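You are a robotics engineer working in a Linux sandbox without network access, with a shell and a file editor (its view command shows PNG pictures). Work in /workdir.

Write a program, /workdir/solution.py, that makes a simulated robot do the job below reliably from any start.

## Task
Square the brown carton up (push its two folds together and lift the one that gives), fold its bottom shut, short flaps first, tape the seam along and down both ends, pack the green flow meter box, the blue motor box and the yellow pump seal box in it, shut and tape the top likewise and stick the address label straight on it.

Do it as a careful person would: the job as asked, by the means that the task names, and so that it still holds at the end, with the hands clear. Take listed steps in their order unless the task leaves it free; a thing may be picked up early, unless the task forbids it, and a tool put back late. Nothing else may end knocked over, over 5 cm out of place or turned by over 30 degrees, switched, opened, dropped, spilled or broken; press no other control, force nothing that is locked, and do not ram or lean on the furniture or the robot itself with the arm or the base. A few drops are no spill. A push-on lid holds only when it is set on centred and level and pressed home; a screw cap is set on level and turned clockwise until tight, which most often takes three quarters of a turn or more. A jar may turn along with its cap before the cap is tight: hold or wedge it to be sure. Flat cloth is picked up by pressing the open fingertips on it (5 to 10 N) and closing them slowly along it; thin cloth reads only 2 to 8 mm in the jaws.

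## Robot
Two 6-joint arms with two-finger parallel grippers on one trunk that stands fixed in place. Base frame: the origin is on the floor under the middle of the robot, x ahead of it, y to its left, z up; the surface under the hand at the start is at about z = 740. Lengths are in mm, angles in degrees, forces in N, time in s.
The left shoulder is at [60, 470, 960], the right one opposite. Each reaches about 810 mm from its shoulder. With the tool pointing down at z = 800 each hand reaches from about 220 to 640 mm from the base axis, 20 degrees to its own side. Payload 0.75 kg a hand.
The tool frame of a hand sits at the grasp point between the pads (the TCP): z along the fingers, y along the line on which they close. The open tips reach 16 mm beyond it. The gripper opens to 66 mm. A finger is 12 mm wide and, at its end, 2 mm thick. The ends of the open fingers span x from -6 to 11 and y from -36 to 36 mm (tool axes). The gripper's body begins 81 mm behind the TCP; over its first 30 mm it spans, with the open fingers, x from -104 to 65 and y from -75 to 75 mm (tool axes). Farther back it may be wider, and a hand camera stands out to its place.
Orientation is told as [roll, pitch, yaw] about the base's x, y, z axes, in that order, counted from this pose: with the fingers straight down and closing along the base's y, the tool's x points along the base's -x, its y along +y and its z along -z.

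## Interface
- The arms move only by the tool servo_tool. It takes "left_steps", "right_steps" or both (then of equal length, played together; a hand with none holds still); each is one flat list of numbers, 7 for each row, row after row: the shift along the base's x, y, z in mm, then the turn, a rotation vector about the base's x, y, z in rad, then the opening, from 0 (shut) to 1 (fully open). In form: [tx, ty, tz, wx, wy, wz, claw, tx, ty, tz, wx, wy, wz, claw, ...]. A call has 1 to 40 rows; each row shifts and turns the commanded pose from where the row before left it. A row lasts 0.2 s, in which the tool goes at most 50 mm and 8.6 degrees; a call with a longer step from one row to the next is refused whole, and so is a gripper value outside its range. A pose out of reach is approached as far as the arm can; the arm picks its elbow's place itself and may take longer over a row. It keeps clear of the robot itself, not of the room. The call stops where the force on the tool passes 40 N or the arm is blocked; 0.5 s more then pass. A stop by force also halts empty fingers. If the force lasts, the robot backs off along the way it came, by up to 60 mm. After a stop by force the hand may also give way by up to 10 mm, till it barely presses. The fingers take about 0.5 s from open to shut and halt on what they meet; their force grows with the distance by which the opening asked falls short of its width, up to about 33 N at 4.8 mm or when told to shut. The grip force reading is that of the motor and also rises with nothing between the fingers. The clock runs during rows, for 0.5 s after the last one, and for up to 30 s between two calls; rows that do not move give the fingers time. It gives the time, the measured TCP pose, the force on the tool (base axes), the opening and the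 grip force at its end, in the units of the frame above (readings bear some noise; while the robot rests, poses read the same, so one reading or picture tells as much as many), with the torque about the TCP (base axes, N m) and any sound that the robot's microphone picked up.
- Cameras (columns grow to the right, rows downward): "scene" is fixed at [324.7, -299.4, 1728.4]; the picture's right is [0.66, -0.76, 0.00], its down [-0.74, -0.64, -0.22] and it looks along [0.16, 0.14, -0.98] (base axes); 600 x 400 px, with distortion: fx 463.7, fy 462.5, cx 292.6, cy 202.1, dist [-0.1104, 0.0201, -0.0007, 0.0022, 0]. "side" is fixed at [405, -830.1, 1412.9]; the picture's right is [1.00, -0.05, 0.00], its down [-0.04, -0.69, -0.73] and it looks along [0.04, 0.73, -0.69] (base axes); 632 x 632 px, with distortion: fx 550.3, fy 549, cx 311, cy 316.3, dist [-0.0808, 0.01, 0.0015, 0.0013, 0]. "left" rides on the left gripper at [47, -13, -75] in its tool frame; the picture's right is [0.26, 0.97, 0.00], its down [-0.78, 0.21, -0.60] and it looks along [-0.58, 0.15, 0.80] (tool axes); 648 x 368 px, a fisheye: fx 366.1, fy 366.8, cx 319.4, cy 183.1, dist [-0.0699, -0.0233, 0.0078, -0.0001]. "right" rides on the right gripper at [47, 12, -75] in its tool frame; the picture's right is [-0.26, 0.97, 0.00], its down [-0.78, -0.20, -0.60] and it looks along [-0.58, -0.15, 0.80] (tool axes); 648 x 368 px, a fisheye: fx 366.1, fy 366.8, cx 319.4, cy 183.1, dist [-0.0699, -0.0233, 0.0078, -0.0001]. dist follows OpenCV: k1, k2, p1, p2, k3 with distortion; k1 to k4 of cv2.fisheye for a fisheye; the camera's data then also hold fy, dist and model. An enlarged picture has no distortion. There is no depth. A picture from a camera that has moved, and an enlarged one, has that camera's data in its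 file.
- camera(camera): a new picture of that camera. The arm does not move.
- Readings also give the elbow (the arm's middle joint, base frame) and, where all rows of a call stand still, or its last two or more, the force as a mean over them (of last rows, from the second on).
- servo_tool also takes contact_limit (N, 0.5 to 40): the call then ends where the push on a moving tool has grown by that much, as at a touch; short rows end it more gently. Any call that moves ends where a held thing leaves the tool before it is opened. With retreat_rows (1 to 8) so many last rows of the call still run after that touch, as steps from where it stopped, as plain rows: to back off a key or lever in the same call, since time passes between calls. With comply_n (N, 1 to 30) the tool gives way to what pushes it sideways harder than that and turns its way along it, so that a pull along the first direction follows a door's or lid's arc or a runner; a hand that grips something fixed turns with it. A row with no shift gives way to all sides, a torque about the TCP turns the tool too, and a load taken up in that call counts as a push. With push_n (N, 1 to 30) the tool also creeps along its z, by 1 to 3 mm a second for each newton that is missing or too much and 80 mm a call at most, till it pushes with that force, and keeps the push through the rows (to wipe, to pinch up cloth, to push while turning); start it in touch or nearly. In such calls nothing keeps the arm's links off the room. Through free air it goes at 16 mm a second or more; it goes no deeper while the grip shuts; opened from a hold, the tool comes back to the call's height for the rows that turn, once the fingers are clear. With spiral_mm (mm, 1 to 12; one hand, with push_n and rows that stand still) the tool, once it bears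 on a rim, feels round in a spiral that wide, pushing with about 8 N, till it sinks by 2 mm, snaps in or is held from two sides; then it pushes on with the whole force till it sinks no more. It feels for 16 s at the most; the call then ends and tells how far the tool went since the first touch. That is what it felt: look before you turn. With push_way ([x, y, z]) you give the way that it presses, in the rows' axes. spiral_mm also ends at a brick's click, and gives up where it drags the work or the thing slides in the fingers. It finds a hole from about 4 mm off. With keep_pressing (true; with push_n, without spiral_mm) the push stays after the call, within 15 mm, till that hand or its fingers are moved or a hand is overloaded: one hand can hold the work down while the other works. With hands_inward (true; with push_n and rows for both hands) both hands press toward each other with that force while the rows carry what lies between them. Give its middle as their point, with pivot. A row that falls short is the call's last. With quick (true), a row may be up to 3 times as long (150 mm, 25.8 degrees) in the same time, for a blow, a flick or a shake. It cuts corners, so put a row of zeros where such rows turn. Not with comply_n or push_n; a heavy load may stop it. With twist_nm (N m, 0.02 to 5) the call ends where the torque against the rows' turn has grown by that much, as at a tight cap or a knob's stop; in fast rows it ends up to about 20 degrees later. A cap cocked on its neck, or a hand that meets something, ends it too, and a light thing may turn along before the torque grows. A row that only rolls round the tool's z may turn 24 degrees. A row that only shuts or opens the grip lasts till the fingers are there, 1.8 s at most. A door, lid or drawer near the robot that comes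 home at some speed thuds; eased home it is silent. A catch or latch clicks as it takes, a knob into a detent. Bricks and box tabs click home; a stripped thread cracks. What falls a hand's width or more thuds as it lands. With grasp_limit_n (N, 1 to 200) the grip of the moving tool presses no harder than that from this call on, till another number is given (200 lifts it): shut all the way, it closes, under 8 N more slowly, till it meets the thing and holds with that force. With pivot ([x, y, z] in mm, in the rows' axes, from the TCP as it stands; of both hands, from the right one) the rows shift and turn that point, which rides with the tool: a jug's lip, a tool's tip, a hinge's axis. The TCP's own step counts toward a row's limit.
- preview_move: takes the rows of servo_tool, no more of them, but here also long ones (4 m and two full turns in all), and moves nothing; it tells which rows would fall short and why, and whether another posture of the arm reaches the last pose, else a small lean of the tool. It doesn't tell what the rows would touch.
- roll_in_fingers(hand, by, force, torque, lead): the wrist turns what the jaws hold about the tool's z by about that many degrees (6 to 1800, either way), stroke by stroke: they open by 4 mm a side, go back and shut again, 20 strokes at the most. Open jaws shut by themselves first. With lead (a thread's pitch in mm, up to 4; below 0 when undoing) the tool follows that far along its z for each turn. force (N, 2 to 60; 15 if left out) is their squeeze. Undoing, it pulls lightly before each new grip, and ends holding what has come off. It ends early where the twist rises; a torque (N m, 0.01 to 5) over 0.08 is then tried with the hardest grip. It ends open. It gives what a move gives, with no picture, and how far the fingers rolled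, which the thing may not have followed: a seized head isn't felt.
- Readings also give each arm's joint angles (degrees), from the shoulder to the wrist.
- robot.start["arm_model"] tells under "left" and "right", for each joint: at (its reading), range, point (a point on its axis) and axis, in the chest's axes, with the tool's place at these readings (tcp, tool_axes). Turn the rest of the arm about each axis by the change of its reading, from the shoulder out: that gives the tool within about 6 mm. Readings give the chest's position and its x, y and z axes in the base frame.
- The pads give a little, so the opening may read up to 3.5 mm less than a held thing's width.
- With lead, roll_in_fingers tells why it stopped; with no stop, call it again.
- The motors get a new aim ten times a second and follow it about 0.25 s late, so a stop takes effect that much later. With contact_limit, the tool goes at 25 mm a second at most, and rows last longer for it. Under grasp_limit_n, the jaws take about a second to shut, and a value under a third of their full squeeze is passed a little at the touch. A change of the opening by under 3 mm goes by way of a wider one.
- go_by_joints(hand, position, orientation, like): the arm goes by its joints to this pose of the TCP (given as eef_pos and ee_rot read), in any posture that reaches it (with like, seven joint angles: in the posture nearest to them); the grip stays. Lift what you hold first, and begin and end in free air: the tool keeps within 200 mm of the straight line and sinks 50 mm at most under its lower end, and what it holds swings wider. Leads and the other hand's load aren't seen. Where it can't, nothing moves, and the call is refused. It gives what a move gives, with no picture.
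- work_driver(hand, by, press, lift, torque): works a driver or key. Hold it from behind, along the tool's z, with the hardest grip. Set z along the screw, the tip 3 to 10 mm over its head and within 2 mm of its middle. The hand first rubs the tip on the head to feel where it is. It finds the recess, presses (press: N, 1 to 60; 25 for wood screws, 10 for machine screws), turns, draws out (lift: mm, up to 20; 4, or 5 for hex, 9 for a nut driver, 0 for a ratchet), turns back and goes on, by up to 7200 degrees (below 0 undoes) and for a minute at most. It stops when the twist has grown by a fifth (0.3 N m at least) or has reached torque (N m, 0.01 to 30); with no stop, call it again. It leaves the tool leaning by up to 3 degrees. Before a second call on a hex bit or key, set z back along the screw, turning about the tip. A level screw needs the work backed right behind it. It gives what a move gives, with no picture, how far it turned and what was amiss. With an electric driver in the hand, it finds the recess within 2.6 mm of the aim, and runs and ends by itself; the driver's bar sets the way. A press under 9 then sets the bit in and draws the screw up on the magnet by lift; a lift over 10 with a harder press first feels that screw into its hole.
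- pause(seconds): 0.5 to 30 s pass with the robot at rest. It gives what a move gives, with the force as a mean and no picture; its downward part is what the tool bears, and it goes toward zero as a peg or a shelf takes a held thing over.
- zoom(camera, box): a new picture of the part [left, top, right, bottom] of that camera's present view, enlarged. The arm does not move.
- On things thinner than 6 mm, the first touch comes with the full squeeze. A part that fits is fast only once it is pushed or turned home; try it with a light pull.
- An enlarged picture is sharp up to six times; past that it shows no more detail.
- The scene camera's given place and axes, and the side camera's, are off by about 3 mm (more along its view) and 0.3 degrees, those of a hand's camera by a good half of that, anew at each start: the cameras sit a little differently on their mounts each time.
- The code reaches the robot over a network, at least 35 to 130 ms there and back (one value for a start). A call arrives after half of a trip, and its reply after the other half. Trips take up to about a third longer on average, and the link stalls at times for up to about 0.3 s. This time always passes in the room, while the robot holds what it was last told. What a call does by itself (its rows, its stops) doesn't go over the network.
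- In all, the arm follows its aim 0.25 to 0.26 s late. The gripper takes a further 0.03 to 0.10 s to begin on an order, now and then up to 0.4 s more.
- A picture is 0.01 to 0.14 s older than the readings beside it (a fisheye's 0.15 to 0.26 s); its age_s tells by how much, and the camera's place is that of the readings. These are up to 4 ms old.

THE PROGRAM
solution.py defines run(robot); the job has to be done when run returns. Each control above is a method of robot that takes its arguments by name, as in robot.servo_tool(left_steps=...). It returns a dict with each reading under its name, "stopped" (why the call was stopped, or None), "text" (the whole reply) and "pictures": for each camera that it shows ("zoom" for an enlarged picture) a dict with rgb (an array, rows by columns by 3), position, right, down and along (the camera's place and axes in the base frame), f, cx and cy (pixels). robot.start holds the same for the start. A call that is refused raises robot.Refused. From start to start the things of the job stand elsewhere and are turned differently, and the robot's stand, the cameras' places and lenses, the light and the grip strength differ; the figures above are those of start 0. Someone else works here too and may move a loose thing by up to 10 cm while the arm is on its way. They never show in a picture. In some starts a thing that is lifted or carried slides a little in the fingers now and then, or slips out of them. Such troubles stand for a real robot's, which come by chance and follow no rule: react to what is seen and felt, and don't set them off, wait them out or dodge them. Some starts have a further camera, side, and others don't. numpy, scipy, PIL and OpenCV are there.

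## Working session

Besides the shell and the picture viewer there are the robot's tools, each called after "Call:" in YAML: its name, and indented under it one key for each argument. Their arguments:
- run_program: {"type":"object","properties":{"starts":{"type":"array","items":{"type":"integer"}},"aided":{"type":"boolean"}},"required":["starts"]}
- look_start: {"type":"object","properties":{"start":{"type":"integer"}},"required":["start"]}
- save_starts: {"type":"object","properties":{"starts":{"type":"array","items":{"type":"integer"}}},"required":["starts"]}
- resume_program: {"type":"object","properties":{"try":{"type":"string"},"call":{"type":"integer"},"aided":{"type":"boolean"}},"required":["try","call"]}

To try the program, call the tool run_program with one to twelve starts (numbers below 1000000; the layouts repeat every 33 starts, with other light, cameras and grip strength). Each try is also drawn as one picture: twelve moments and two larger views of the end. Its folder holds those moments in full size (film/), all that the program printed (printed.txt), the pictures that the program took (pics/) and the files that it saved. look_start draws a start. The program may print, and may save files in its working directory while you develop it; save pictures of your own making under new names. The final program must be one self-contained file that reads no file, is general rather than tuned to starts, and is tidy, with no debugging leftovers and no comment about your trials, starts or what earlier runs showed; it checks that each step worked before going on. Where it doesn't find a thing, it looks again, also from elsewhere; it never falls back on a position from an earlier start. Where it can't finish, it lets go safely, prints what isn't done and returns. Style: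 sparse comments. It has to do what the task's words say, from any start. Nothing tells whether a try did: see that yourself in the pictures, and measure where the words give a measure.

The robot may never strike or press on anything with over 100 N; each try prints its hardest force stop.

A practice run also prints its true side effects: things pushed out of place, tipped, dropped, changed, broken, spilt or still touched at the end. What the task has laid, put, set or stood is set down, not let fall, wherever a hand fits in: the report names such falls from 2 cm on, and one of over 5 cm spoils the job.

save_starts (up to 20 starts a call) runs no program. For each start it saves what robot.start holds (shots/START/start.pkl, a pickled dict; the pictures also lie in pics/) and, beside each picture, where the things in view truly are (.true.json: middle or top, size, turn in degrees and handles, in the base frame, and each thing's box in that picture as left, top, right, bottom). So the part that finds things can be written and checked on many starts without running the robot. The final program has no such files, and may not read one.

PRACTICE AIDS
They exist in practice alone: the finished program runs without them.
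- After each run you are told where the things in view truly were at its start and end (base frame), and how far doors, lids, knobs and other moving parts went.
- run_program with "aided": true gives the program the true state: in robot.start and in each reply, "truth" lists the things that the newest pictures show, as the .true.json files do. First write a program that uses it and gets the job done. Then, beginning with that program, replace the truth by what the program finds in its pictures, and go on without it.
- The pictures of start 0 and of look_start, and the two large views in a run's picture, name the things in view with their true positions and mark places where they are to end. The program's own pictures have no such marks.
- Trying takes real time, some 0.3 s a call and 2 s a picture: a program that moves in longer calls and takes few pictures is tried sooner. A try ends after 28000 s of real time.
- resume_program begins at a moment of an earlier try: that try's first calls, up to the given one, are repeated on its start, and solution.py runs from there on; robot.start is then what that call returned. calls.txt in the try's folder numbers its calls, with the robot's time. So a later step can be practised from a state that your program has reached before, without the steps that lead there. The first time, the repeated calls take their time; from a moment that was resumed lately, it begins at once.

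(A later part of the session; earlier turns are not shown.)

```bash
cd /workdir; cat src/e_eyes.py; cat dev.py; cat mk rl py; cat solution.py
```

```text
# ---------------------------------------------------------------- looking and finding the way

class Eyes(Arms):
    def __init__(self, robot):
        super().__init__(robot)
        self.mounts = {name: np.zeros(6) for name in robot.start["pictures"]}
        self.greys = {}
        self.things = {}

    def placed(self, view, mount, error=None):
        if view.name not in HANDS:
            return view.told @ nudge(mount)
        arm = getattr(self, view.name)
        return arm.fk(view.q + arm.bias(view.levers, error)) @ view.lens @ nudge(mount)

    def view(self, name):
        view = View(name, self.robot.camera(camera=name)["pictures"][name], self.greys.get(name))
        for arm in self.both:
            if arm.hand == name:
                view.q, view.levers, view.lens = arm.q, arm.levers(arm.q), arm.fk(arm.q).inverse() @ view.told
        view.pose = self.placed(view, self.mounts[name])
        for arm in self.both:
            tool, joints, _ = arm.chain(arm.actual)
            for part in fingers(arm.width) + BODY * (name != arm.hand):
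                view.hide(tool.world(part))
            for ends in (joints[1:3], joints[2:4]) * (name != arm.hand):
                view.hide(np.vstack([cuboid((66, 66, 66), end).reshape(-1, 3) for end in ends]))
        return view

    def look(self, *arms):
        return [self.view(name) for name in [*sorted(set(self.mounts) - set(HANDS)), *(arm.hand for arm in arms)]]

    def obstacles(self, *without):
        return [PLATFORM] + [block for name, block in self.things.items() if name not in without]

    def room(self, arm, route, blocks):
        """The least gap that the hand keeps on its way through these joint angles."""
        cloud, gap = arm.cloud(), 1e3
        for q0, q1 in zip(route, route[1:]):
            for q in np.linspace(q0, q1, int(np.abs(q1 - q0).max() / 4) + 2)[1:]:
                gap = min(gap, clearance(arm.fk(q).world(cloud), blocks))
        return gap

    def route(self, arm, goal, *without):
        """Joint angles that lead to the goal, over the things and clear of the other hand."""
        start, other = arm.joints, self.right if arm is self.left else self.left
        blocks = self.obstacles(*without) + [TABLE_TOP, Block(other.pose @ Pose((-28, 0, -110)), (190, 160, 250))]
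        need = min(20, *(clearance(arm.fk(q).world(arm.cloud()), blocks) - 4 for q in (start, goal)))
        ups = [[arm.ik(arm.lean(arm.fk(q) + Z * up), np.sign(q[4])) for up in (70, 150, 240)] for q in (start, goal)]
        routes = [[]] + [[q] for pair in zip(*ups) for q in pair] + [list(pair) for pair in zip(*ups)]
        routes += [[a, REST * (1, 1, 1, 1, np.sign(goal[4]), 1), b] for a, b in zip(*ups)]
        best = None
        for via in (r for r in routes if all(q is not None for q in r)):
            gap = self.room(arm, [start] + via + [goal], blocks)
            if gap >= need:
                return via + [goal]
            best = max(best or (gap, via), (gap, via), key=lambda r: r[0])
        if best[0] < min(need, 0):
            raise Trouble("the %s hand has no free way to %s" % (arm.hand, arm.fk(goal).p.round()))
        return best[1] + [goal]

    def travel(self, left=None, right=None, without=(), **options):
        routes = {}
        for arm, aim in zip(self.both, (left, right)):
            if aim:
                goal = arm.ik(arm.lean(aim.pose, REACH), np.sign(arm.joints[4]))
                if goal is None:
                    raise Trouble("the %s hand cannot reach %s" % (arm.hand, aim.pose.p.round()))
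                routes[arm] = self.route(arm, goal, *without)
                arm.opening = arm.opening if aim.width is None else aim.width
        self.sweep(routes, **options)

    def send(self, arm, aim, *without, **options):
        self.travel(**{arm.hand: aim}, without=without, **options)

    def rest(self, *arms):
        self.sweep({arm: self.route(arm, REST) for arm in arms or self.both})

    def outlooks(self, arm, target, count):
        """Postures on the arm's own side, as unlike as can be, in which its camera faces the target."""
        found = []
        for x, y, z, roll in itertools.product((230, 330, 430, 530), (100, 220, 340), (980, 1070, 1160),
                                               (-70, -35, 0, 35, 70)):
            eye = vec(x, -70 - arm.side * y, z)
            along = unit(target - eye)
            pose = Pose(eye, turn(along, roll) @ axes(along, -Z)) @ arm.lens.inverse()
            q, cloud = arm.ik(pose), pose.world(arm.cloud())
            if q is None or q[4] < 20 or np.abs(q[3::2]).max() > 115 or q[1] < -30 or norm(target - eye) > 560:
                continue
            own_side = (-arm.side * (cloud[:, 1] + 70)).min() > 25
            if own_side and cloud[:, 2].min() > self.skyline() + 50 and cloud[:, 0].max() < 640:
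                found.append(q)
        chosen = [arm.joints]
        while found and len(chosen) <= count:
            chosen.append(max(found, key=lambda q: min(norm((q - c) * (1.5, 1.5, 1.5, 1, 1, 0.5)) for c in chosen)))
        tour = chosen[:1]
        while len(tour) < len(chosen):
            tour.append(min((q for q in chosen if not any(q is t for t in tour)), key=lambda q: norm(q - tour[-1])))
        return tour[1:]

    def skyline(self):
        return max(block.pose.p[2] + block.size[2] / 2 for block in self.obstacles())

    def search(self, finder, where, what):
        """What the finder makes of the fixed cameras' pictures, else of the hands' from several places."""
        views = self.look()
        found = finder(views)
        for arm in sorted(self.both, key=lambda a: norm(a.shoulder - where)) if found is None else ():
            for q in self.outlooks(arm, where, 3):
                self.sweep({arm: self.route(arm, q)})
                found = finder([self.view(arm.hand)] + views)
                if found is not None:
                    break
            self.rest(arm)
            if found is not None:
                return found
            views = self.look()
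        found = finder(views) if found is None else found
        if found is None:
            raise Trouble("cannot find " + what)
        return found

    def calibrate(self, views, flat, boxes):
        """Finds the errors of the arms and of the cameras' mounts that make all views of the things agree."""
        spread = {name: [1.5] * 3 + [0.2] * 3 + [2, 1, 1, 3.5, 3, 3.5] + [FLEX] * 4 if name in HANDS
                  else [3, 3, 6, 0.3, 0.3, 0.3] for name in self.mounts}
        ends = np.cumsum([4 + 3 * len(boxes)] + [len(s) for s in spread.values()])
        part = {name: slice(a, b) for name, a, b in zip(spread, ends, ends[1:])}

        def model(x):
            return lying_model(x) + [box_model(colour, box.size, x[4 + 3 * i:])[0]
                                     for i, (colour, box) in enumerate(boxes.items())]

        def placed(x, view):
            return self.placed(view, *np.split(x[part[view.name]], [6]))

        guess = np.r_[flat, [n for box in boxes.values() for n in (*box.pose.p[:2], box.pose.yaw)]]
        found = fit(views, model, np.r_[guess, np.zeros(ends[-1] - ends[0])],
                    [10, 10, 2, 0.1] + [10, 10, 5] * len(boxes) + sum(spread.values(), []),
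                    (60, 45, 34, 24, 16, 10, 6, 5, 4), placed)
        if found.share < 0.75:
            return False
        for name in self.mounts:
            self.mounts[name] = found.x[part[name]][:6]
            self.greys[name] = tuple(np.median([v.grey[i] for v in views if v.name == name], 0) for i in (0, 1))
        for arm in self.both:
            arm.error = found.x[part[arm.hand]][6:]
            arm.anchor()
        return found
FLEX=2
import sys,os,glob,pickle,time,traceback
sys.path.insert(0,'/workdir')
os.environ.setdefault('OMP_NUM_THREADS','1')
import numpy as np, cv2
import main
from main import *
np.set_printoptions(precision=1,suppress=True,linewidth=200)
def I(v): return ' '.join('%.0f'%x for x in np.ravel(v))
def log(*a):
    with open('log.txt','a') as f: print(*a,file=f)
class Proxy:
    def __init__(s,r): s.r=r; s.n=0; s.last=r.start; s.truth={}; s.fresh={}; s.t=r.start['t']; s.hook=None
    def __getattr__(s,k):
        if k in('Refused','start'): return getattr(s.r,k)
        def f(**kw):
            s.n+=1; o=getattr(s.r,k)(**kw)
            if 'left_width' in o: s.last=o; s.t=o['t']
            s.fresh={t['name'].replace('brown carton ','').replace('brown carton','C'):t for t in o.get('truth',[])}; s.truth.update(s.fresh)
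            return o
        return f
def key(L): return np.array([L['t'],*L['left_eef_pos'],*L['right_eef_pos']])
def slim(v):
    w=copy.copy(v); w.maps={}; w.hue=w.strength=w.light=None; w.clear=v.clear.astype(np.uint8); return w
def fat(w):
    v=View(w.name,w.data,w.grey); v.__dict__.update({k:x for k,x in w.__dict__.items() if x is not None and k!='maps'}); v.clear=w.clear.astype(np.float32); return v
class DevMixin:
    quiet=False
    def tstr(s):
        T=s.robot.fresh; o=[]
        if 'C' in T and 'back wall' in T:
            c=(np.array(T['C']['centre'])+T['back wall']['centre'])/2; o.append(f"c {I(c)} y{T['C']['yaw']:.0f} t{T['C']['tilt']}")
        elif 'C' in T: o.append(f"C {I(T['C']['centre'])} y{T['C']['yaw']:.0f}")
        for k in sorted(T):
            if 'now' in T[k] and (('flap' in k and abs(T[k]['now'])>2) or k=='left wall'): o.append(''.join(w[0] for w in k.split()[:2])+'=%.0f'%T[k]['now'])
        return ' '.join(o)
    def play(s,tracks,**o):
        goal={a:a.fk(t[-1][0]) for a,t in tracks.items()}
        try: ok=super().play(tracks,**o)
        finally:
            st=sys._getframe(1)
            while st.f_back and st.f_code.co_name in('move','go','glide','fly','sweep','travel','send','grip','touch','rest','play'): st=st.f_back
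            log(f"#{s.robot.n} {s.robot.t:.0f}s {st.f_code.co_name}:{st.f_lineno}",*[f"{a.hand[0].upper()} {I(goal[a].p)} e {I(a.pose.p-goal[a].p)} r{norm(between(goal[a].R,a.pose.R)):.0f} w{a.width:.0f}"+(f" F {I(tracks[a][-1][2])}" if norm(tracks[a][-1][2]) else '')+' |' for a in tracks],s.tstr(),'STOP' if s.robot.last['stopped'] else '',*re.findall('heard.*',s.robot.last['text']))
        return ok
    def view(s,name):
        v=super().view(name); os.makedirs('views',exist_ok=True)
        pickle.dump((slim(v),s.robot.fresh),open(f'views/{s.robot.n:03d}_{name}.pkl','wb')); return v
    def mark(s,name):
        s.wait(.5); r=s.robot; s.robot=None
        pickle.dump((s.__dict__,r.n,name),open('/workdir/st/'+'_'.join('%.1f'%x for x in key(r.last))+'.pk2','wb')); s.robot=r
        log('MARK',name,r.n,'t %.0f'%r.t)
    @classmethod
    def begin(cls,robot):
        r=Proxy(robot)
        if robot.start['t']==0: return cls(r),None
        f=min(glob.glob('/workdir/st/*.pk2'),key=lambda f:np.abs(np.array([float(x) for x in os.path.basename(f)[:-4].split('_')])-key(robot.start)).sum())
        s=cls.__new__(cls); s.__dict__,r.n,name=pickle.load(open(f,'rb')); s.robot=r; log('RESUME',name,f,key(robot.start)); return s,name
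def views_of(run,lo=0,hi=999):
    V=[]; T={}
    for f in sorted(glob.glob(f'/workdir/runs/{run}/views/*.pkl')):
        if lo<=int(os.path.basename(f)[:3])<=hi:
            w,t=pickle.load(open(f,'rb')); v=fat(w); v.n=int(os.path.basename(f)[:3]); v.truth=t; V.append(v); T.update(t)
    return V,T
def draw(v,M=(),box=None,rad=200,size=400,mask=True):
    im=v.data['rgb'][:,:,::-1].copy(); k=1; o=np.zeros(2)
    if mask: im[v.clear<.5]=(im[v.clear<.5]*.6+(70,0,0)).astype(np.uint8)
    if box is not None:
        c=v.project(np.array([box],float))[0]; r=rad*v.data['f']/norm(np.array(box)-v.pose.p); k=size/(2*r); o=c-r
        im=cv2.warpAffine(im,np.array([[k,0,-k*o[0]],[0,k,-k*o[1]]]),(size,size),flags=cv2.INTER_CUBIC)
    for Q,_ in M:
        for poly in v.project(rims(Q)).reshape(len(Q),-1,2): cv2.polylines(im,[((poly-o)*k*8).astype(np.int32)],True,(255,0,255),1,cv2.LINE_AA,3)
    return im
from lib import sheet
#!/bin/bash
cd /workdir; cat src/*.py > main.py; python3 -m pyflakes main.py 2>/dev/null || python3 -c "import ast;ast.parse(open('main.py').read())"
#!/bin/bash
# rl run start [grep]
r=${1:-$(ls /workdir/runs | tail -1 | cut -d_ -f1)}
for d in /workdir/runs/${r}_start${2:-*}; do echo "== $(basename $d)"; grep -E -- "${3:-.}" $d/log.txt | cut -c1-${W:-220}; done
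#!/bin/bash
PYTHONPATH=/workdir:$PYTHONPATH exec python3 "$@"
import sys; sys.path.insert(0,'/workdir')
from dev import *
class D(DevMixin,Eyes): pass
def run(robot):
    s,_=D.begin(robot)
    s.things['all']=Block(Pose((500,0,780)),(600,2000,80))
    s.rest(); V=s.look(); flat=find_flat(V); boxes={c:b for c in BOXES for b in [find_box(V,c)] if b}
    T=vec(flat[0]+40*cos(flat[2]),flat[1]+40*sin(flat[2]),TABLE)
    tours={a:s.outlooks(a,T+(0,60,0) if a is s.left else T,7) for a in s.both}
    for i in range(7):
        s.sweep({a:s.route(a,t[i]) for a,t in tours.items()}); s.wait(.5)
        V+=[s.view(h) for h in HANDS]
    s.rest()
    t0=time.time(); f,E=s.calibrate(V,flat,boxes); log('cal',f.share,f.length,f.x[:13],E,time.time()-t0)
    for a in s.both: a.bias,a.mount=E[a.hand][:6],E[a.hand][6:]; a.anchor()
    for k in s.fixed: s.fixed[k]=E[k]
    s.things={}; s.mark('cal')
    def see(tag):
        x=find_flat(s.look()); log(tag,x,s.robot.truth.get('C',{}).get('centre'),s.robot.truth.get('C',{}).get('yaw')); return level(x[0],x[1],TABLE,x[2])
    F=see('flat'); R=down(F.yaw+90,10,0); p=F(80,0,11)
    s.send(s.right,tips(p+Z*50,R,66)); s.fly(s.right,tips(p+Z*20,R),within=1.5); s.touch(s.right,-Z*40); log('touch',s.right.tip)
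    s.go(s.right,tips(p,R,None,-Z*10)); s.go(s.right,tips(p+X*40,R,None,-Z*10+X*5),speed=40); s.go(s.right,tips(p+X*40,R)); s.fly(s.right,tips(p+X*40+Z*80,R)); s.rest(s.right)
    F=see('one'); G=F@Pose((80,0,0))@level(-0,30*0,0,15)@Pose((-80,0,0))
    def W(P,up,f): return dict(left=tips(P(-70,0,10+up),down(-55,32),0,-Z*f),right=tips(P(220,0,11+up),down(30,10),0,-Z*f))
    s.travel(**W(F,50,0)); s.glide(**W(F,20,0),within=1.5)
    for a in s.both: s.touch(a,-Z*40); log('touch',a.tip)
    s.move(**W(F,0,10)); s.move(**W(G,0,10),speed=30); s.move(**W(G,0,0)); s.glide(**W(G,80,0)); s.rest(); log('want',G.p,G.yaw); see('two')
```

```bash
cd /workdir; cat ex.py; cat exp_pop.py exp_overbend.py; ls runs | tr '\n' ' '
```

```text
import sys; sys.path.insert(0,'/workdir')
from lib import *
def tr(b): return truth(b.last)
def box(b):
    T=tr(b)
    a,c=A(T['C']['centre']),A(T['back wall']['centre']); l,r=A(T['left wall']['centre']),A(T['right wall']['centre'])
    u=unit((l-r)*[1,1,0]); v=unit((a-c)*[1,1,0]); return (a+c)/2,u*np.sign(u[0]),v*np.sign(v[1])
def bshow(b,tag):
    c,u,v=box(b); T=tr(b)
    o=' '.join(''.join(w[0] for w in k.split())+'=%.0f'%T[k]['now'] for k in sorted(T) if 'flap' in k and abs(T[k]['now'])>1.5)
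    print(f"  [{tag}] c {c.round()} u {np.degrees(np.arctan2(u[1],u[0])):.0f} v {np.degrees(np.arctan2(v[1],v[0]))-90:.0f} {o}")
def head(v): return np.degrees(np.arctan2(v[1],v[0]))
def crease(b,h,hinge,e,move=np.zeros(3),side=25,top=62):
    k=np.cross(Z,e); t=k*np.sign(k[1]); Rb=down(head(t),side)
    def at(th,r=70): Q=rot(k,th); return hinge+Q@Z*r,Q@Rb
    p,R=at(0)
    b.path({h:[(p-R[:,2]*50,R,.8),(p,)]},v=150); b.go(h,g=0.); bshow(b,'pinched')
    hinge=hinge+Z*3+move
    b.path({h:[at(0),at(20),at(40),at(top)]},v=80,w=40); bshow(b,'bent'); b.show(h)
    b.path({h:[at(45),at(30)]},v=80,w=40); bshow(b,'back')
    p,R=at(30)
    b.path({h:[(p,R,.4),(p,R,.4),(p-R[:,2]*45,R,.6)]},v=100); bshow(b,'free')
def tuck(b,h,hinge,e,squeeze,depth=25):
    k=np.cross(Z,e); t=k*np.sign(k[1]); R=down(head(t),12); o=hinge+t*10-R[:,2]*16
    b.path({h:[(o+e*8+Z*90,R,.6),(o+e*8+Z*60,)]},v=150)
    b.go(h,o+e*8+Z*20,v=60); bshow(b,'half'); b.show(h)
    b.go(h,o+e*8-Z*depth,v=60); bshow(b,'down'); b.show(h)
    if squeeze:
        b.path({h:[(o+e*4-Z*depth,R,.4),(o-Z*depth,R,.2),(None,None,0.)]},v=30); bshow(b,'squeezed'); b.show(h)
        b.path({h:[(o+e*4-Z*depth,R,.3),(o+e*8-Z*depth,R,.6)]},v=30)
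    b.go(h,o+e*8+Z*110,v=120); bshow(b,'rest')
def ramp(b,h,hinge,e,t0=28,depth=22,log=True):
    k=np.cross(Z,e); t=k*np.sign(k[1]); R=down(head(t),12); o=hinge+t*10
    def at(x,z,tl): Q=rot(k,tl)@R; return o+e*x+Z*z-Q[:,2]*16,Q
    b.path({h:[(*at(-20,115,t0),0.),at(-20,78,t0)]},v=150)
    for x,z,tl in ((-12,64,t0),(5,48,t0),(28,26,t0),(40,5,15),(40,-depth,0)):
        b.go(h,*at(x,z,tl),v=50); bshow(b,f'{x},{z}'); b.show(h)
    b.go(h,*at(35,110,0),v=120); bshow(b,'rest')
def onflap(hinge,e,th,r,R,gap=4):
    a=np.radians(th); return hinge+r*(e*np.sin(a)+Z*np.cos(a))+gap*(Z*np.sin(a)-e*np.cos(a))-16*R[:,2],R
def finger(tip,R,w,e):
    "pose that puts the outer corner of the finger on the side e at tip"
    y=R[:,1]*np.sign(R[:,1]@e); return tip-16*R[:,2]-y*(w/2+2),R,w/66
def shortway(c,u,th,gap=2,up=0,zh=47.2):
    v=np.cross(Z,u); out={}; a=np.radians(th); r=64-th/12; w=np.clip(th-30,0,60)
    for h,e,s,lean in (('left',u,-1,np.interp(th,[0,90,120],[25,22,12])),('right',-u,1,np.interp(th,[0,60],[-8,0]))):
        R=rot(np.cross(e,Z),lean)@down(head(v*s),12)
        tip=c-e*105+Z*(zh+up)+v*s*8+r*(e*np.sin(a)+Z*np.cos(a))+gap*(Z*np.sin(a)-e*np.cos(a))
        out[h]=finger(tip,R,w,e)
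    return out
def shortway(c,u,th,gap=3,up=0,r=None,ff=17):
    v=np.cross(Z,u); out={}; a=np.radians(th); r=r or np.interp(th,[0,90,140],[64,56,38])
    for h,e,s,lean in (('left',u,-1,np.interp(th,[0,90,120],[25,25,15])),('right',-u,1,np.interp(th,[0,60,110],[-5,5,15]))):
        R=rot(np.cross(e,Z),lean)@down(head(v*s),14)
        tip=c-e*105+Z*(47.2+up)+v*s*12+r*(e*np.sin(a)+Z*np.cos(a))+gap*(Z*np.sin(a)-e*np.cos(a))+e*ff*np.cos(a)*min(1,th/20)
        out[h]=(tip-16*R[:,2],R,0.)
    return out
def longway(c,u,th,gap=3,up=0,ff=20):
    v=np.cross(Z,u); out={}; a=np.radians(th); r=np.interp(th,[0,90],[64,52])
    for h,e,hd in (('left',-v,-80),('right',v,60)):
        R=down(hd,45)
        tip=c-e*80+Z*(50.5+up)+r*(e*np.sin(a)+Z*np.cos(a))+gap*(Z*np.sin(a)-e*np.cos(a))+e*ff*np.cos(a)*min(1,th/20)
        out[h]=(tip-16*R[:,2],R,0.)
    return out
def seq(*ds): return {h:[d[h] for d in ds] for h in ds[0]}
def longway(c,u,th,gap=3,up=0,f=6.5):
    v=np.cross(Z,u); out={}; a=np.radians(th); r=np.interp(th,[0,90],[62,52])
    for h,e,hd in (('left',-v,-80),('right',v,60)):
        R=down(hd,45); n=e*np.cos(a)-Z*np.sin(a)
        tip=c-e*80+Z*(50.5+up)+r*(e*np.sin(a)+Z*np.cos(a))-gap*n
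        out[h]=push(h,tip-16*R[:,2],R,n*f*min(1,th/20),0.)
    return out
def cradle(c,u,x,z,tilt,F=0):
    v=np.cross(Z,u); R=rot(u,tilt)@down(head(u),0)
    tip=c-v*(80-x)+Z*(50.5+z); y=R[:,1]*np.sign(R[:,1]@v)
    return push('right',tip-16*R[:,2]-y*33,R,A(F)*np.ones(3),1.)
def leftflap(c,u,th,r,gap=3,up=0,f=6.5,g=0.,du=0):
    v=np.cross(Z,u); a=np.radians(th); e=-v; R=down(-75,48); n=e*np.cos(a)-Z*np.sin(a)
    tip=c-e*80+Z*(50.5+up)+r*(e*np.sin(a)+Z*np.cos(a))-gap*n+u*du
    return push('left',tip-16*R[:,2],R,n*f,g)
def holdshort(c,u,z,off=-25,tilt=10):
    v=np.cross(Z,u); R=down(head(v),tilt)
    return c+v*off+Z*(50.5+z)-16*R[:,2],R,1.
def edge(c,u,th,Fh,Fv,up=0,hd=-88,d=24,du=-10):
    v=np.cross(Z,u); a=np.radians(th); R=down(hd,np.interp(th,[0,30,90],[86,82,62]))
    d=np.interp(th,[0,60,90],[d,d*.7,-10])
    pt=c+v*(80-81.5*np.sin(a))+Z*(50.5+81.5*np.cos(a)+3.5*np.sin(a)+up)+u*du
    tip=pt+R[:,2]*d-R[:,0]*(6+.325*max(d,0))
    return push('left',tip-16*R[:,2],R,-v*Fh-Z*Fv,0.)
def edge(c,u,th,Fh,Fv,up=0,h='left',du=-15):
    v=np.cross(Z,u)*(1 if h=='left' else -1); a=np.radians(th); T=[0,30,50,65,80,90]
    hd=head(-v)+(np.interp(th,[30,90],[30,55]) if h=='left' else np.interp(th,[30,90],[30,5]))
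    R=down(hd,np.interp(th,T,[86,80,68,55,48,45])); d=np.interp(th,T,[24,20,10,-8,-18,-24])
    r=81.5+min(d,0); d=max(d,0)
    pt=c+v*(80-r*np.sin(a))+Z*(50.5+r*np.cos(a)+3.5*np.sin(a)+up)+u*du
    tip=pt+R[:,2]*d-R[:,0]*(6+.325*d)
    return push(h,tip-16*R[:,2],R,-v*Fh-Z*Fv,0.)
def both(c,u,du,F,up=0,g=1.,off=0,lean=0,tilt=42):
    v=np.cross(Z,u); R=down(head(-v)+55,tilt); R=rot(rot(Z,head(-v)+55)@X,lean)@R
    return push('left',c+u*du+v*off+Z*(54+4+up)-16*R[:,2],R,-Z*F,g)
def face(c,u,th,Fh=0,Fv=0,gap=0,up=0,h='left',du=-25,r=62):
    v=np.cross(Z,u)*(1 if h=='left' else -1); a=np.radians(th)
    R=down(-72,45) if h=='left' else down(60,36)
    n=v*np.cos(a)+Z*np.sin(a)
    tip=c+v*(80-r*np.sin(a))+Z*(50.5+r*np.cos(a)+up)+u*du+n*(3.5+4+gap)
    return push(h,tip-16*R[:,2],R,-v*Fh-Z*Fv,0.)
def edge(c,u,th,Fh,Fv,up=0,h='left',du=-20,d=28,back=0):
    v=np.cross(Z,u)*(1 if h=='left' else -1); a=np.radians(th)
    R=down(head(-v)+30,np.interp(th,[0,45],[98,88]))
    pt=c+v*(80+back-81.5*np.sin(a))+Z*(50.5+81.5*np.cos(a)+3.5*np.sin(a)+up)+u*du
    tip=pt+R[:,2]*d-R[:,0]*(6+.325*d)
    return push(h,tip-16*R[:,2],R,-v*Fh-Z*Fv,0.)
def jway(h,q0,q1,step=6):
    n=int(np.abs(A(q1)-q0).max()/step)+1
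    return [fk(h,q0+(A(q1)-q0)*t)[:2] for t in np.linspace(0,1,n+1)[1:]]
RT=rot(Z,180)@R0; PT=A([-45,-17,-2.])
def roller(c,u,x,z,lam,F=(0,0),side=0):
    G=gunG(head(u)+180,lam); v=np.cross(Z,u); r=c+u*x+Z*(54+z)+v*side
    return r+G@(PT-[141.5,-50.5,0]),G@RT
def rollnow(b,c,u):
    p,R=b.pose('right'); G=R@RT.T; r=p-G@(PT-[141.5,-50.5,0])-c; v=np.cross(Z,u)
    return A([r@u,r@v,r[2]-54,np.degrees(np.arctan2(G[:,0]@u,-G[2,0])),np.degrees(np.arcsin(G[2,2]))]).round()
def box(b):
    T=tr(b)
    if 'C' in T and 'back wall' in T:
        a,c=A(T['C']['centre']),A(T['back wall']['centre']); u=rot(Z,T['C']['yaw'])@X; v=unit((a-c)*[1,1,0])
        b.m['box']=(a+c)/2,u*np.sign(u[0]),v*np.sign(v[1])
    elif 'C' in T and 'box' in b.m:
        a=A(T['C']['centre']); u=rot(Z,T['C']['yaw'])@X; u=u*np.sign(u[0]); v=np.cross(Z,u)
        b.m['box']=a-v*81.7*np.sign((a-b.m['box'][0])@v),u,v
    return b.m['box']
def rolltrue(b,c,u):
    t=tr(b).get('red tape gun')
    if not t: return None
    v=np.cross(Z,u); d=A(t['centre'])-A(t['handles'][0]); lam=np.arctan2(d@u,-d[2])-np.arctan2(17,93); tl=np.arcsin(d@v/94.5)
    G=rot(u,np.degrees(tl))@gunG(head(u)+180,np.degrees(lam)); r=A(t['centre'])+G@[141.5,-50.5,0]-c
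    return A([r@u,r@v,r[2]-54,np.degrees(lam),np.degrees(tl)]).round()
def heard(b):
    t=b.last['text']; return t[t.find('heard'):].split('\n')[0] if 'heard' in t else ''
def flipway(c,u,phi,F,zg,gap=0,tilt=25):
    v=np.cross(Z,u); Q=rot(v,-phi); R=Q@frame(v,u); R=rot(Q@u,-tilt*np.cos(np.radians(phi)))@R
    L=down(head(-v)+30,50); m=c+Z*zg
    return {'left':push('left',m+v*(83.5+4+gap)-16*L[:,2],L,-v*F,0.),'right':push('right',m-v*(83.5+2+gap)-16*R[:,2],R,v*F,1.)}
def flipway(c,u,phi,F,zg,gap=0,tilt=25):
    v=np.cross(Z,u); Q=rot(v,25-phi); R=Q@frame(v,u); R=rot(Q@u,-tilt*np.cos(np.radians(phi)))@R
    L=down(head(-v)+30,50); m=c+Z*zg
    return {'left':push('left',m+v*(83.5+4+gap)-16*L[:,2],L,-v*F,0.),'right':push('right',m-v*(83.5+2+gap)-16*R[:,2],R,v*F,1.)}
def splay(c,u,th,Fh,Fv,up=0,inn=0):
    out={}
    for h,s,hd,tl in (('left',1,42,42),('right',-1,-10,22)):
        v=np.cross(Z,u)*s; a=np.radians(th); R=down(head(-v)+hd,tl+th*.2)
        pt=c+v*(80-inn+81.5*np.sin(a))+Z*(50.5+81.5*np.cos(a)+up)
        tip=pt+R[:,2]*20-v*13
        out[h]=push(h,tip-16*R[:,2],R,v*Fh-Z*Fv,0.)
    return out
def lean(h,p,R,far=592):
    p=A(p,float); d=(p-SH[h])*[1,1,0]; k=np.cross(d,Z)
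    for a in range(0,70,2):
        Q=rot(k,a)@R
        if np.linalg.norm(p-L3*Q[:,2]-SH[h])<far: break
    return p,Q
def reach(b,h,p,R,g=None,n=2,**k):
    b.go(h,p,R,g,**k)
    for i in range(n):
        e=p-b.pose(h)[0]
        if np.linalg.norm(e)<2: break
        b.by(h,e,v=60)
    return b.cmd[h][0]-p
def flat(tip,hd,tilt,s=1):
    d=rot(Z,hd)@rot(Y,tilt)@X; R=frame(d,Z*s); return A(tip,float)-16*d,R
import sys; sys.path.insert(0,'/workdir')
from lib import *
def run(robot):
    b=Bot(robot); b.cam('side')
    def tcp(tip,R): return A(tip,float)-16*R[:,2]
    def geo():
        T=truth(b.last if 'truth' in b.last else b.pic_reply); c=A(T['C']['centre']); c[2]=740; yaw=T['C']['yaw']
        return c,rot(Z,yaw)@X,yaw,T['left wall']['now']
    c,u,yaw,th=geo()
    RL=down(yaw,17); RR=down(yaw+180,26)
    pl=tcp(c-125*u,RL); pr=tcp(c+285*u,RR)
    b.path({'left':[(pl+[0,0,65],RL,0),(pl+[0,0,20],)],'right':[(pr+[0,0,65],RR,0),(pr+[0,0,20],)]})
    for h in SH: b.by(h,[0,0,-40],contact_limit=5,v=25)
    L=b.cmd['left'][0]+[0,0,-4]; R=b.cmd['right'][0]+[0,0,-3]
    b.path({'left':[(L+u*25,)],'right':[(R-u*28,)]},v=30)
    for sl,sr,up in ((30,40,15),(34,50,30),(36,60,45),(38,70,60),(38,78,70)):
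        b.path({'left':[(L+u*sl,)],'right':[(R-u*sr+[0,0,up],)]},v=30); b.show('right'); 
        if geo()[3]>4: break
    tshow(b.last)
    def arc(th,sq): a=np.radians(th); return R-u*(20+160*(1-np.cos(a))+sq)+Z*160*np.sin(a)
    for th in (40,55):
        b.path({'left':[(L+u*26,down(yaw,17+th*.3))],'right':[(arc(th,10),)]},v=60); tshow(b.last)
    b.path({'right':[(arc(40,0),),(arc(20,-10),),(arc(10,-30),)]},v=60); tshow(b.last)
    b.mark('a')
    c,u,yaw,th=geo()
    def RH(t): return rot(Z,yaw+90)@rot(X,t)@R0
    def hook(th,t,below,sq):
        a=np.radians(th); R=RH(t); return c+u*(105+160*np.cos(a)-sq)+Z*(4+160*np.sin(a)-below)-16*R[:,2]+33*R[:,1],R
    b.by('right',u*10+Z*70)
    p,R=hook(th,20,0,-25); b.path({'right':[(p+Z*40,R,1),(p-Z*15,)],'left':[(L+u*26,down(yaw,42)),(None,)]})
    for th,t,below,sq in ((th,20,15,12),(40,10,15,10),(60,0,15,10),(75,-12,15,8),(85,-15,28,6)):
        b.go('right',*hook(th,t,below,sq),v=50); b.show('right',th); tshow(b.last)
    b.cam('side','a01')
    b.mark('a')
    b.by('left',[0,40,60]); b.by('left',[0,80,100]); tshow(b.last)
    for th in (100,115,130):
        b.go('right',*hook(th,-15,30,6),v=40); b.show('right'); tshow(b.last)
    b.cam('side','a02')
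    b.mark('b')
    for th,below in ((115,22),(100,15),(90,8),(80,8),(70,8)):
        b.go('right',*hook(th,-10,below,0),v=40); tshow(b.last)
    b.by('right',[0,0,60]); tshow(b.last)
    b.cam('side','a03')
    b.mark('c')
import sys; sys.path.insert(0,'/workdir')
from lib import *
def run(robot):
    b=Bot(robot); b.cam('side')
    def geo():
        T=truth(b.last if 'truth' in b.last else b.pic_reply); c=A(T['C']['centre']); c[2]=740; yaw=T['C']['yaw']
        return c,rot(Z,yaw)@X,yaw,T['left wall']['now']
    b.last=b.r.pause(seconds=.5)
    c,u,yaw,th=geo(); c=c-u*8
    def RH(t): return rot(Z,yaw+90)@rot(X,t)@R0
    def hook(th,t,below,sq):
        a=np.radians(th); R=RH(t); return c+u*(105+160*np.cos(a)-sq)+Z*(4+160*np.sin(a)-below)-16*R[:,2]+33*R[:,1],R
    b.by('right',u*10+Z*70)
    p,R=hook(th,16,0,-33); b.path({'right':[(p+Z*40,R,1),(p-Z*15,)],'left':[(None,down(yaw,42)),(None,)]})
    for th,t,below,sq in ((th,16,12,6),(40,16,12,6),(60,16,14,6),(75,16,20,6),(85,16,26,6)):
        b.go('right',*hook(th,t,below,sq),v=50); b.show('right',th); tshow(b.last)
    b.cam('side','a01')
    b.mark('a')
    b.by('left',[0,40,60]); b.by('left',[0,80,100]); tshow(b.last)
    for th in (100,115,130):
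        b.go('right',*hook(th,16,28,6),v=40); b.show('right'); tshow(b.last)
    b.cam('side','a02')
    b.mark('b')
    for th,below in ((115,24),(100,20),(90,14),(80,10),(70,10)):
        b.go('right',*hook(th,15,below,0),v=40); tshow(b.last)
    b.by('right',[0,0,60]); tshow(b.last)
    b.cam('side','a03')
    b.mark('c')
003_start0 004_start0 005_start21 006_start5 007_start5 008_start5 009_start5 010_start5 011_start5 012_start5 013_start5 014_start5 015_start5 016_start5 017_start5 018_start5 019_start5 020_start5 022_start5 023_start5 024_start5 025_start5 026_start5 027_start5 028_start5 029_start5 030_start5 031_start5 032_start5 033_start5 034_start5 035_start5 036_start5 037_start5 038_start5 039_start5 040_start5 041_start5 042_start5 043_start5 044_start5 045_start5 046_start5 047_start5 048_start5 049_start5 050_start5 051_start5 052_start1 052_start6 053_start5 054_start5 055_start5 056_start5 057_start5 058_start5 059_start5 060_start11 060_start2 060_start40 061_start0 061_start11 061_start19 061_start23 061_start5 061_start6 
```

```bash
cd /workdir; ls runs/033_start5 runs/061_start5; for r in 033 035 036 041; do echo "=== $r"; cat runs/${r}_start5/solution.py | tail -n +3; done
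```

```text
runs/033_start5:
a02.pkl
a02.png
a3.pkl
a3.png
calls.txt
film
film.png
log.pkl
pics
printed.txt
solution.py

runs/061_start5:
calls.txt
film
film.png
log.txt
pics
printed.txt
solution.py
views
=== 033
def run(robot):
    b=Bot(robot); h='right'; b.cam('scene'); b.last=b.r.pause(seconds=.5)
    T=tr(b); c=A(T['C']['centre']); c[2]=740; yaw=T['C']['yaw']; u=rot(Z,yaw)@X; c=c+u*3
    def RH(t): return rot(Z,yaw+90)@rot(X,t)@R0
    def hook(th,t,below,sq):
        a=np.radians(th); R=RH(t); return c+u*(105+160*np.cos(a)-sq)+Z*(4+160*np.sin(a)-below)-16*R[:,2]+33*R[:,1],R
    for th in (138,144,149):
        b.go(h,*hook(th,16,26,6),v=40); b.show(h); tshow(b.last)
    b.cam('side','a02')
    for th,below in ((130,24),(115,24),(100,20),(90,14),(80,10)):
        b.go(h,*hook(th,15,below,0),v=80)
    b.by(h,[0,0,60]); tshow(b.last)
    b.mark('square')
    T=tr(b); yaw=T['C']['yaw']; n=rot(Z,yaw+90)@X; w=A(T['back wall']['centre'])
    R=frame(n,-Z); hinge=w-n*50.5
    b.go(h,b.cmd[h][0]*[1,1,0]+Z*1040,g=.7)
    b.path({h:[([230,-230,1020],frame(n-Z*.8,-Z)),(hinge-n*125+Z*3,R)],'left':[([300,150,1050],down(-30,20)),(None,)]})
    b.go(h,hinge-n*45+Z*3,v=80); b.go(h,g=0.); b.show(h,'grip'); tshow(b.last)
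    W=A([385,-115,740.]); psi=-30; Q=rot(Z,psi); pf=W+Q@A([0,-81.75,131+50.5+45]); Rf=Q@R0
    b.path({h:[(b.cmd[h][0]+Z*110,),(pf+[-10,-20,90],rot(Z,-30)@frame(-Z,-n)),(pf+Z*30,Rf)]},v=110); b.show(h,'hang',True)
    b.by(h,[0,0,-70],v=25,contact_limit=4); b.show(h,'down'); b.go(h,g=.5); b.by(h,[0,0,80],v=80); b.cam('scene','a3'); b.last=b.r.pause(seconds=.5); bshow(b,'stand')
    b.mark('stand')
=== 035
def run(robot):
    b=Bot(robot); b.cam('scene'); b.last=b.r.pause(seconds=.5)
    def pic(n): b.zoom_at('side',[400,-120,930],230,n)
    def errs(): print('       e',*[(b.pose(h)[0]-b.cmd[h][0]).round() for h in SH])
    c,u,v=box(b); bshow(b,'start')
    b.go('right',b.cmd['right'][0]+[40,-60,10],g=0.)
    b.path(seq(shortway(c,u,0,30,45),shortway(c,u,0,22)))
    for th in (0,30,60,90,115,130,140):
        b.path(seq(shortway(c,u,th)),v=70); bshow(b,th); errs()
        if th in(140,): pic('a%03d'%th)
    b.mark('held')
    for t in (0,8):
        if t: b.path(seq(*[shortway(c,u,x) for x in (90,115,140)]),v=100); b.last=b.r.pause(seconds=t); bshow(b,'held%d'%t)
        b.path(seq(shortway(c,u,115),shortway(c,u,90,35)),v=100); bshow(b,'rest'); b.last=b.r.pause(seconds=3); bshow(b,'rest+3')
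    b.path(seq(shortway(c,u,90,125,r=30)))
    b.mark('short')
    c,u,v=box(b)
    b.path(seq(longway(c,u,0,50,60),longway(c,u,0,22)))
    for th in (0,20,40,60,80,95):
        ok=b.path(seq(longway(c,u,th)),v=70); bshow(b,th); errs()
        if not ok: break
    pic('b')
    b.mark('long')
=== 036
def run(robot):
    b=Bot(robot); b.cam('scene'); b.last=b.r.pause(seconds=.5)
    def pic(n): b.zoom_at('side',[400,-120,930],230,n)
    def errs(): print('       e',*[(b.pose(h)[0]-b.cmd[h][0]).round() for h in SH])
    c,u=A([402,-124,871.]),rot(Z,-29)@X
    for i,t in enumerate((25,30)):
        if i: b.path(seq(*[shortway(c,u,x) for x in (90,115,140,150)]),v=100)
        b.last=b.r.pause(seconds=t); bshow(b,'held%d'%t)
        b.path(seq(shortway(c,u,115),shortway(c,u,90,35)),v=100); bshow(b,'rest'); b.last=b.r.pause(seconds=3); bshow(b,'rest+3')
    b.path(seq(shortway(c,u,90,125,r=30)))
    b.mark('short')
    c,u,v=box(b)
    b.path(seq(longway(c,u,0,50,60),longway(c,u,0,22)))
    for th in (0,20,40,60,80,92):
        ok=b.path(seq(longway(c,u,th)),v=70); bshow(b,th); errs()
        if not ok: break
    pic('b')
    b.mark('long')
=== 041
def run(robot):
    b=Bot(robot); b.cam('scene'); b.last=b.r.pause(seconds=.5)
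    def pic(n): b.zoom_at('side',[400,-120,930],230,n)
    def errs(): print('       e',*[(b.pose(h)[0]-b.cmd[h][0]).round() for h in SH])
    c,u,v=box(b)
    def go(tag,L=None,R=None,**k):
        b.path({h:[w] for h,w in (('left',L),('right',R)) if w},**k); bshow(b,tag); errs()
    p,R,g=edge(c,u,0,0,0,40)
    b.path({'left':[(p+v*60+Z*20,down(-88,60),0),(p,R)],'right':[holdshort(c,u,110),holdshort(c,u,40)]})
    go('hold',edge(c,u,0,0,0,15),holdshort(c,u,-6),v=60)
    for x in ((0,0,1),(8,2.5,4),(18,2.5,4),(30,2,4),(42,2,4)): go(x[0],edge(c,u,*x),v=60)
    b.path({'left':[edge(c,u,22,0,0,5),edge(c,u,15,0,0,22,back=10),face(c,u,15,gap=35,up=30),face(c,u,17,gap=15)]},v=100); bshow(b,'rest')
    for x in ((17,1,1),(28,2,4),(40,2,5),(52,1.5,5)): go(x[0],face(c,u,*x),v=60)
    pic('a')
    go('out',None,holdshort(c,u,110,-35))
    b.path({'left':[face(c,u,*x) for x in ((65,1,5),(80,.5,5),(90,0,10))]},v=60); bshow(b,90); errs()
    b.mark('one')
    c,u,v=box(b); k=dict(h='right',du=25); c0=c
    b.path({'right':[face(c,u,0,gap=35,up=60,**k),face(c,u,0,gap=18,**k)]})
    L=b.cmd['left'][0]
    for x in ((0,1.5,0),(12,4.5,3),(25,4.5,4),(40,3,4),(52,1.5,5),(70,1,5),(90,0,8)): go(x[0],(L-v*3*x[1],),face(c,u,*x,**k),v=60)
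    pic('c')
    b.last=b.r.pause(seconds=3)
    b.path({'left':[face(c,u,65,du=-25),face(c,u,45,gap=25)],'right':[face(c,u,65,**k),face(c,u,45,gap=25,**k)]},v=80); bshow(b,'rest')
    b.mark('two')
```

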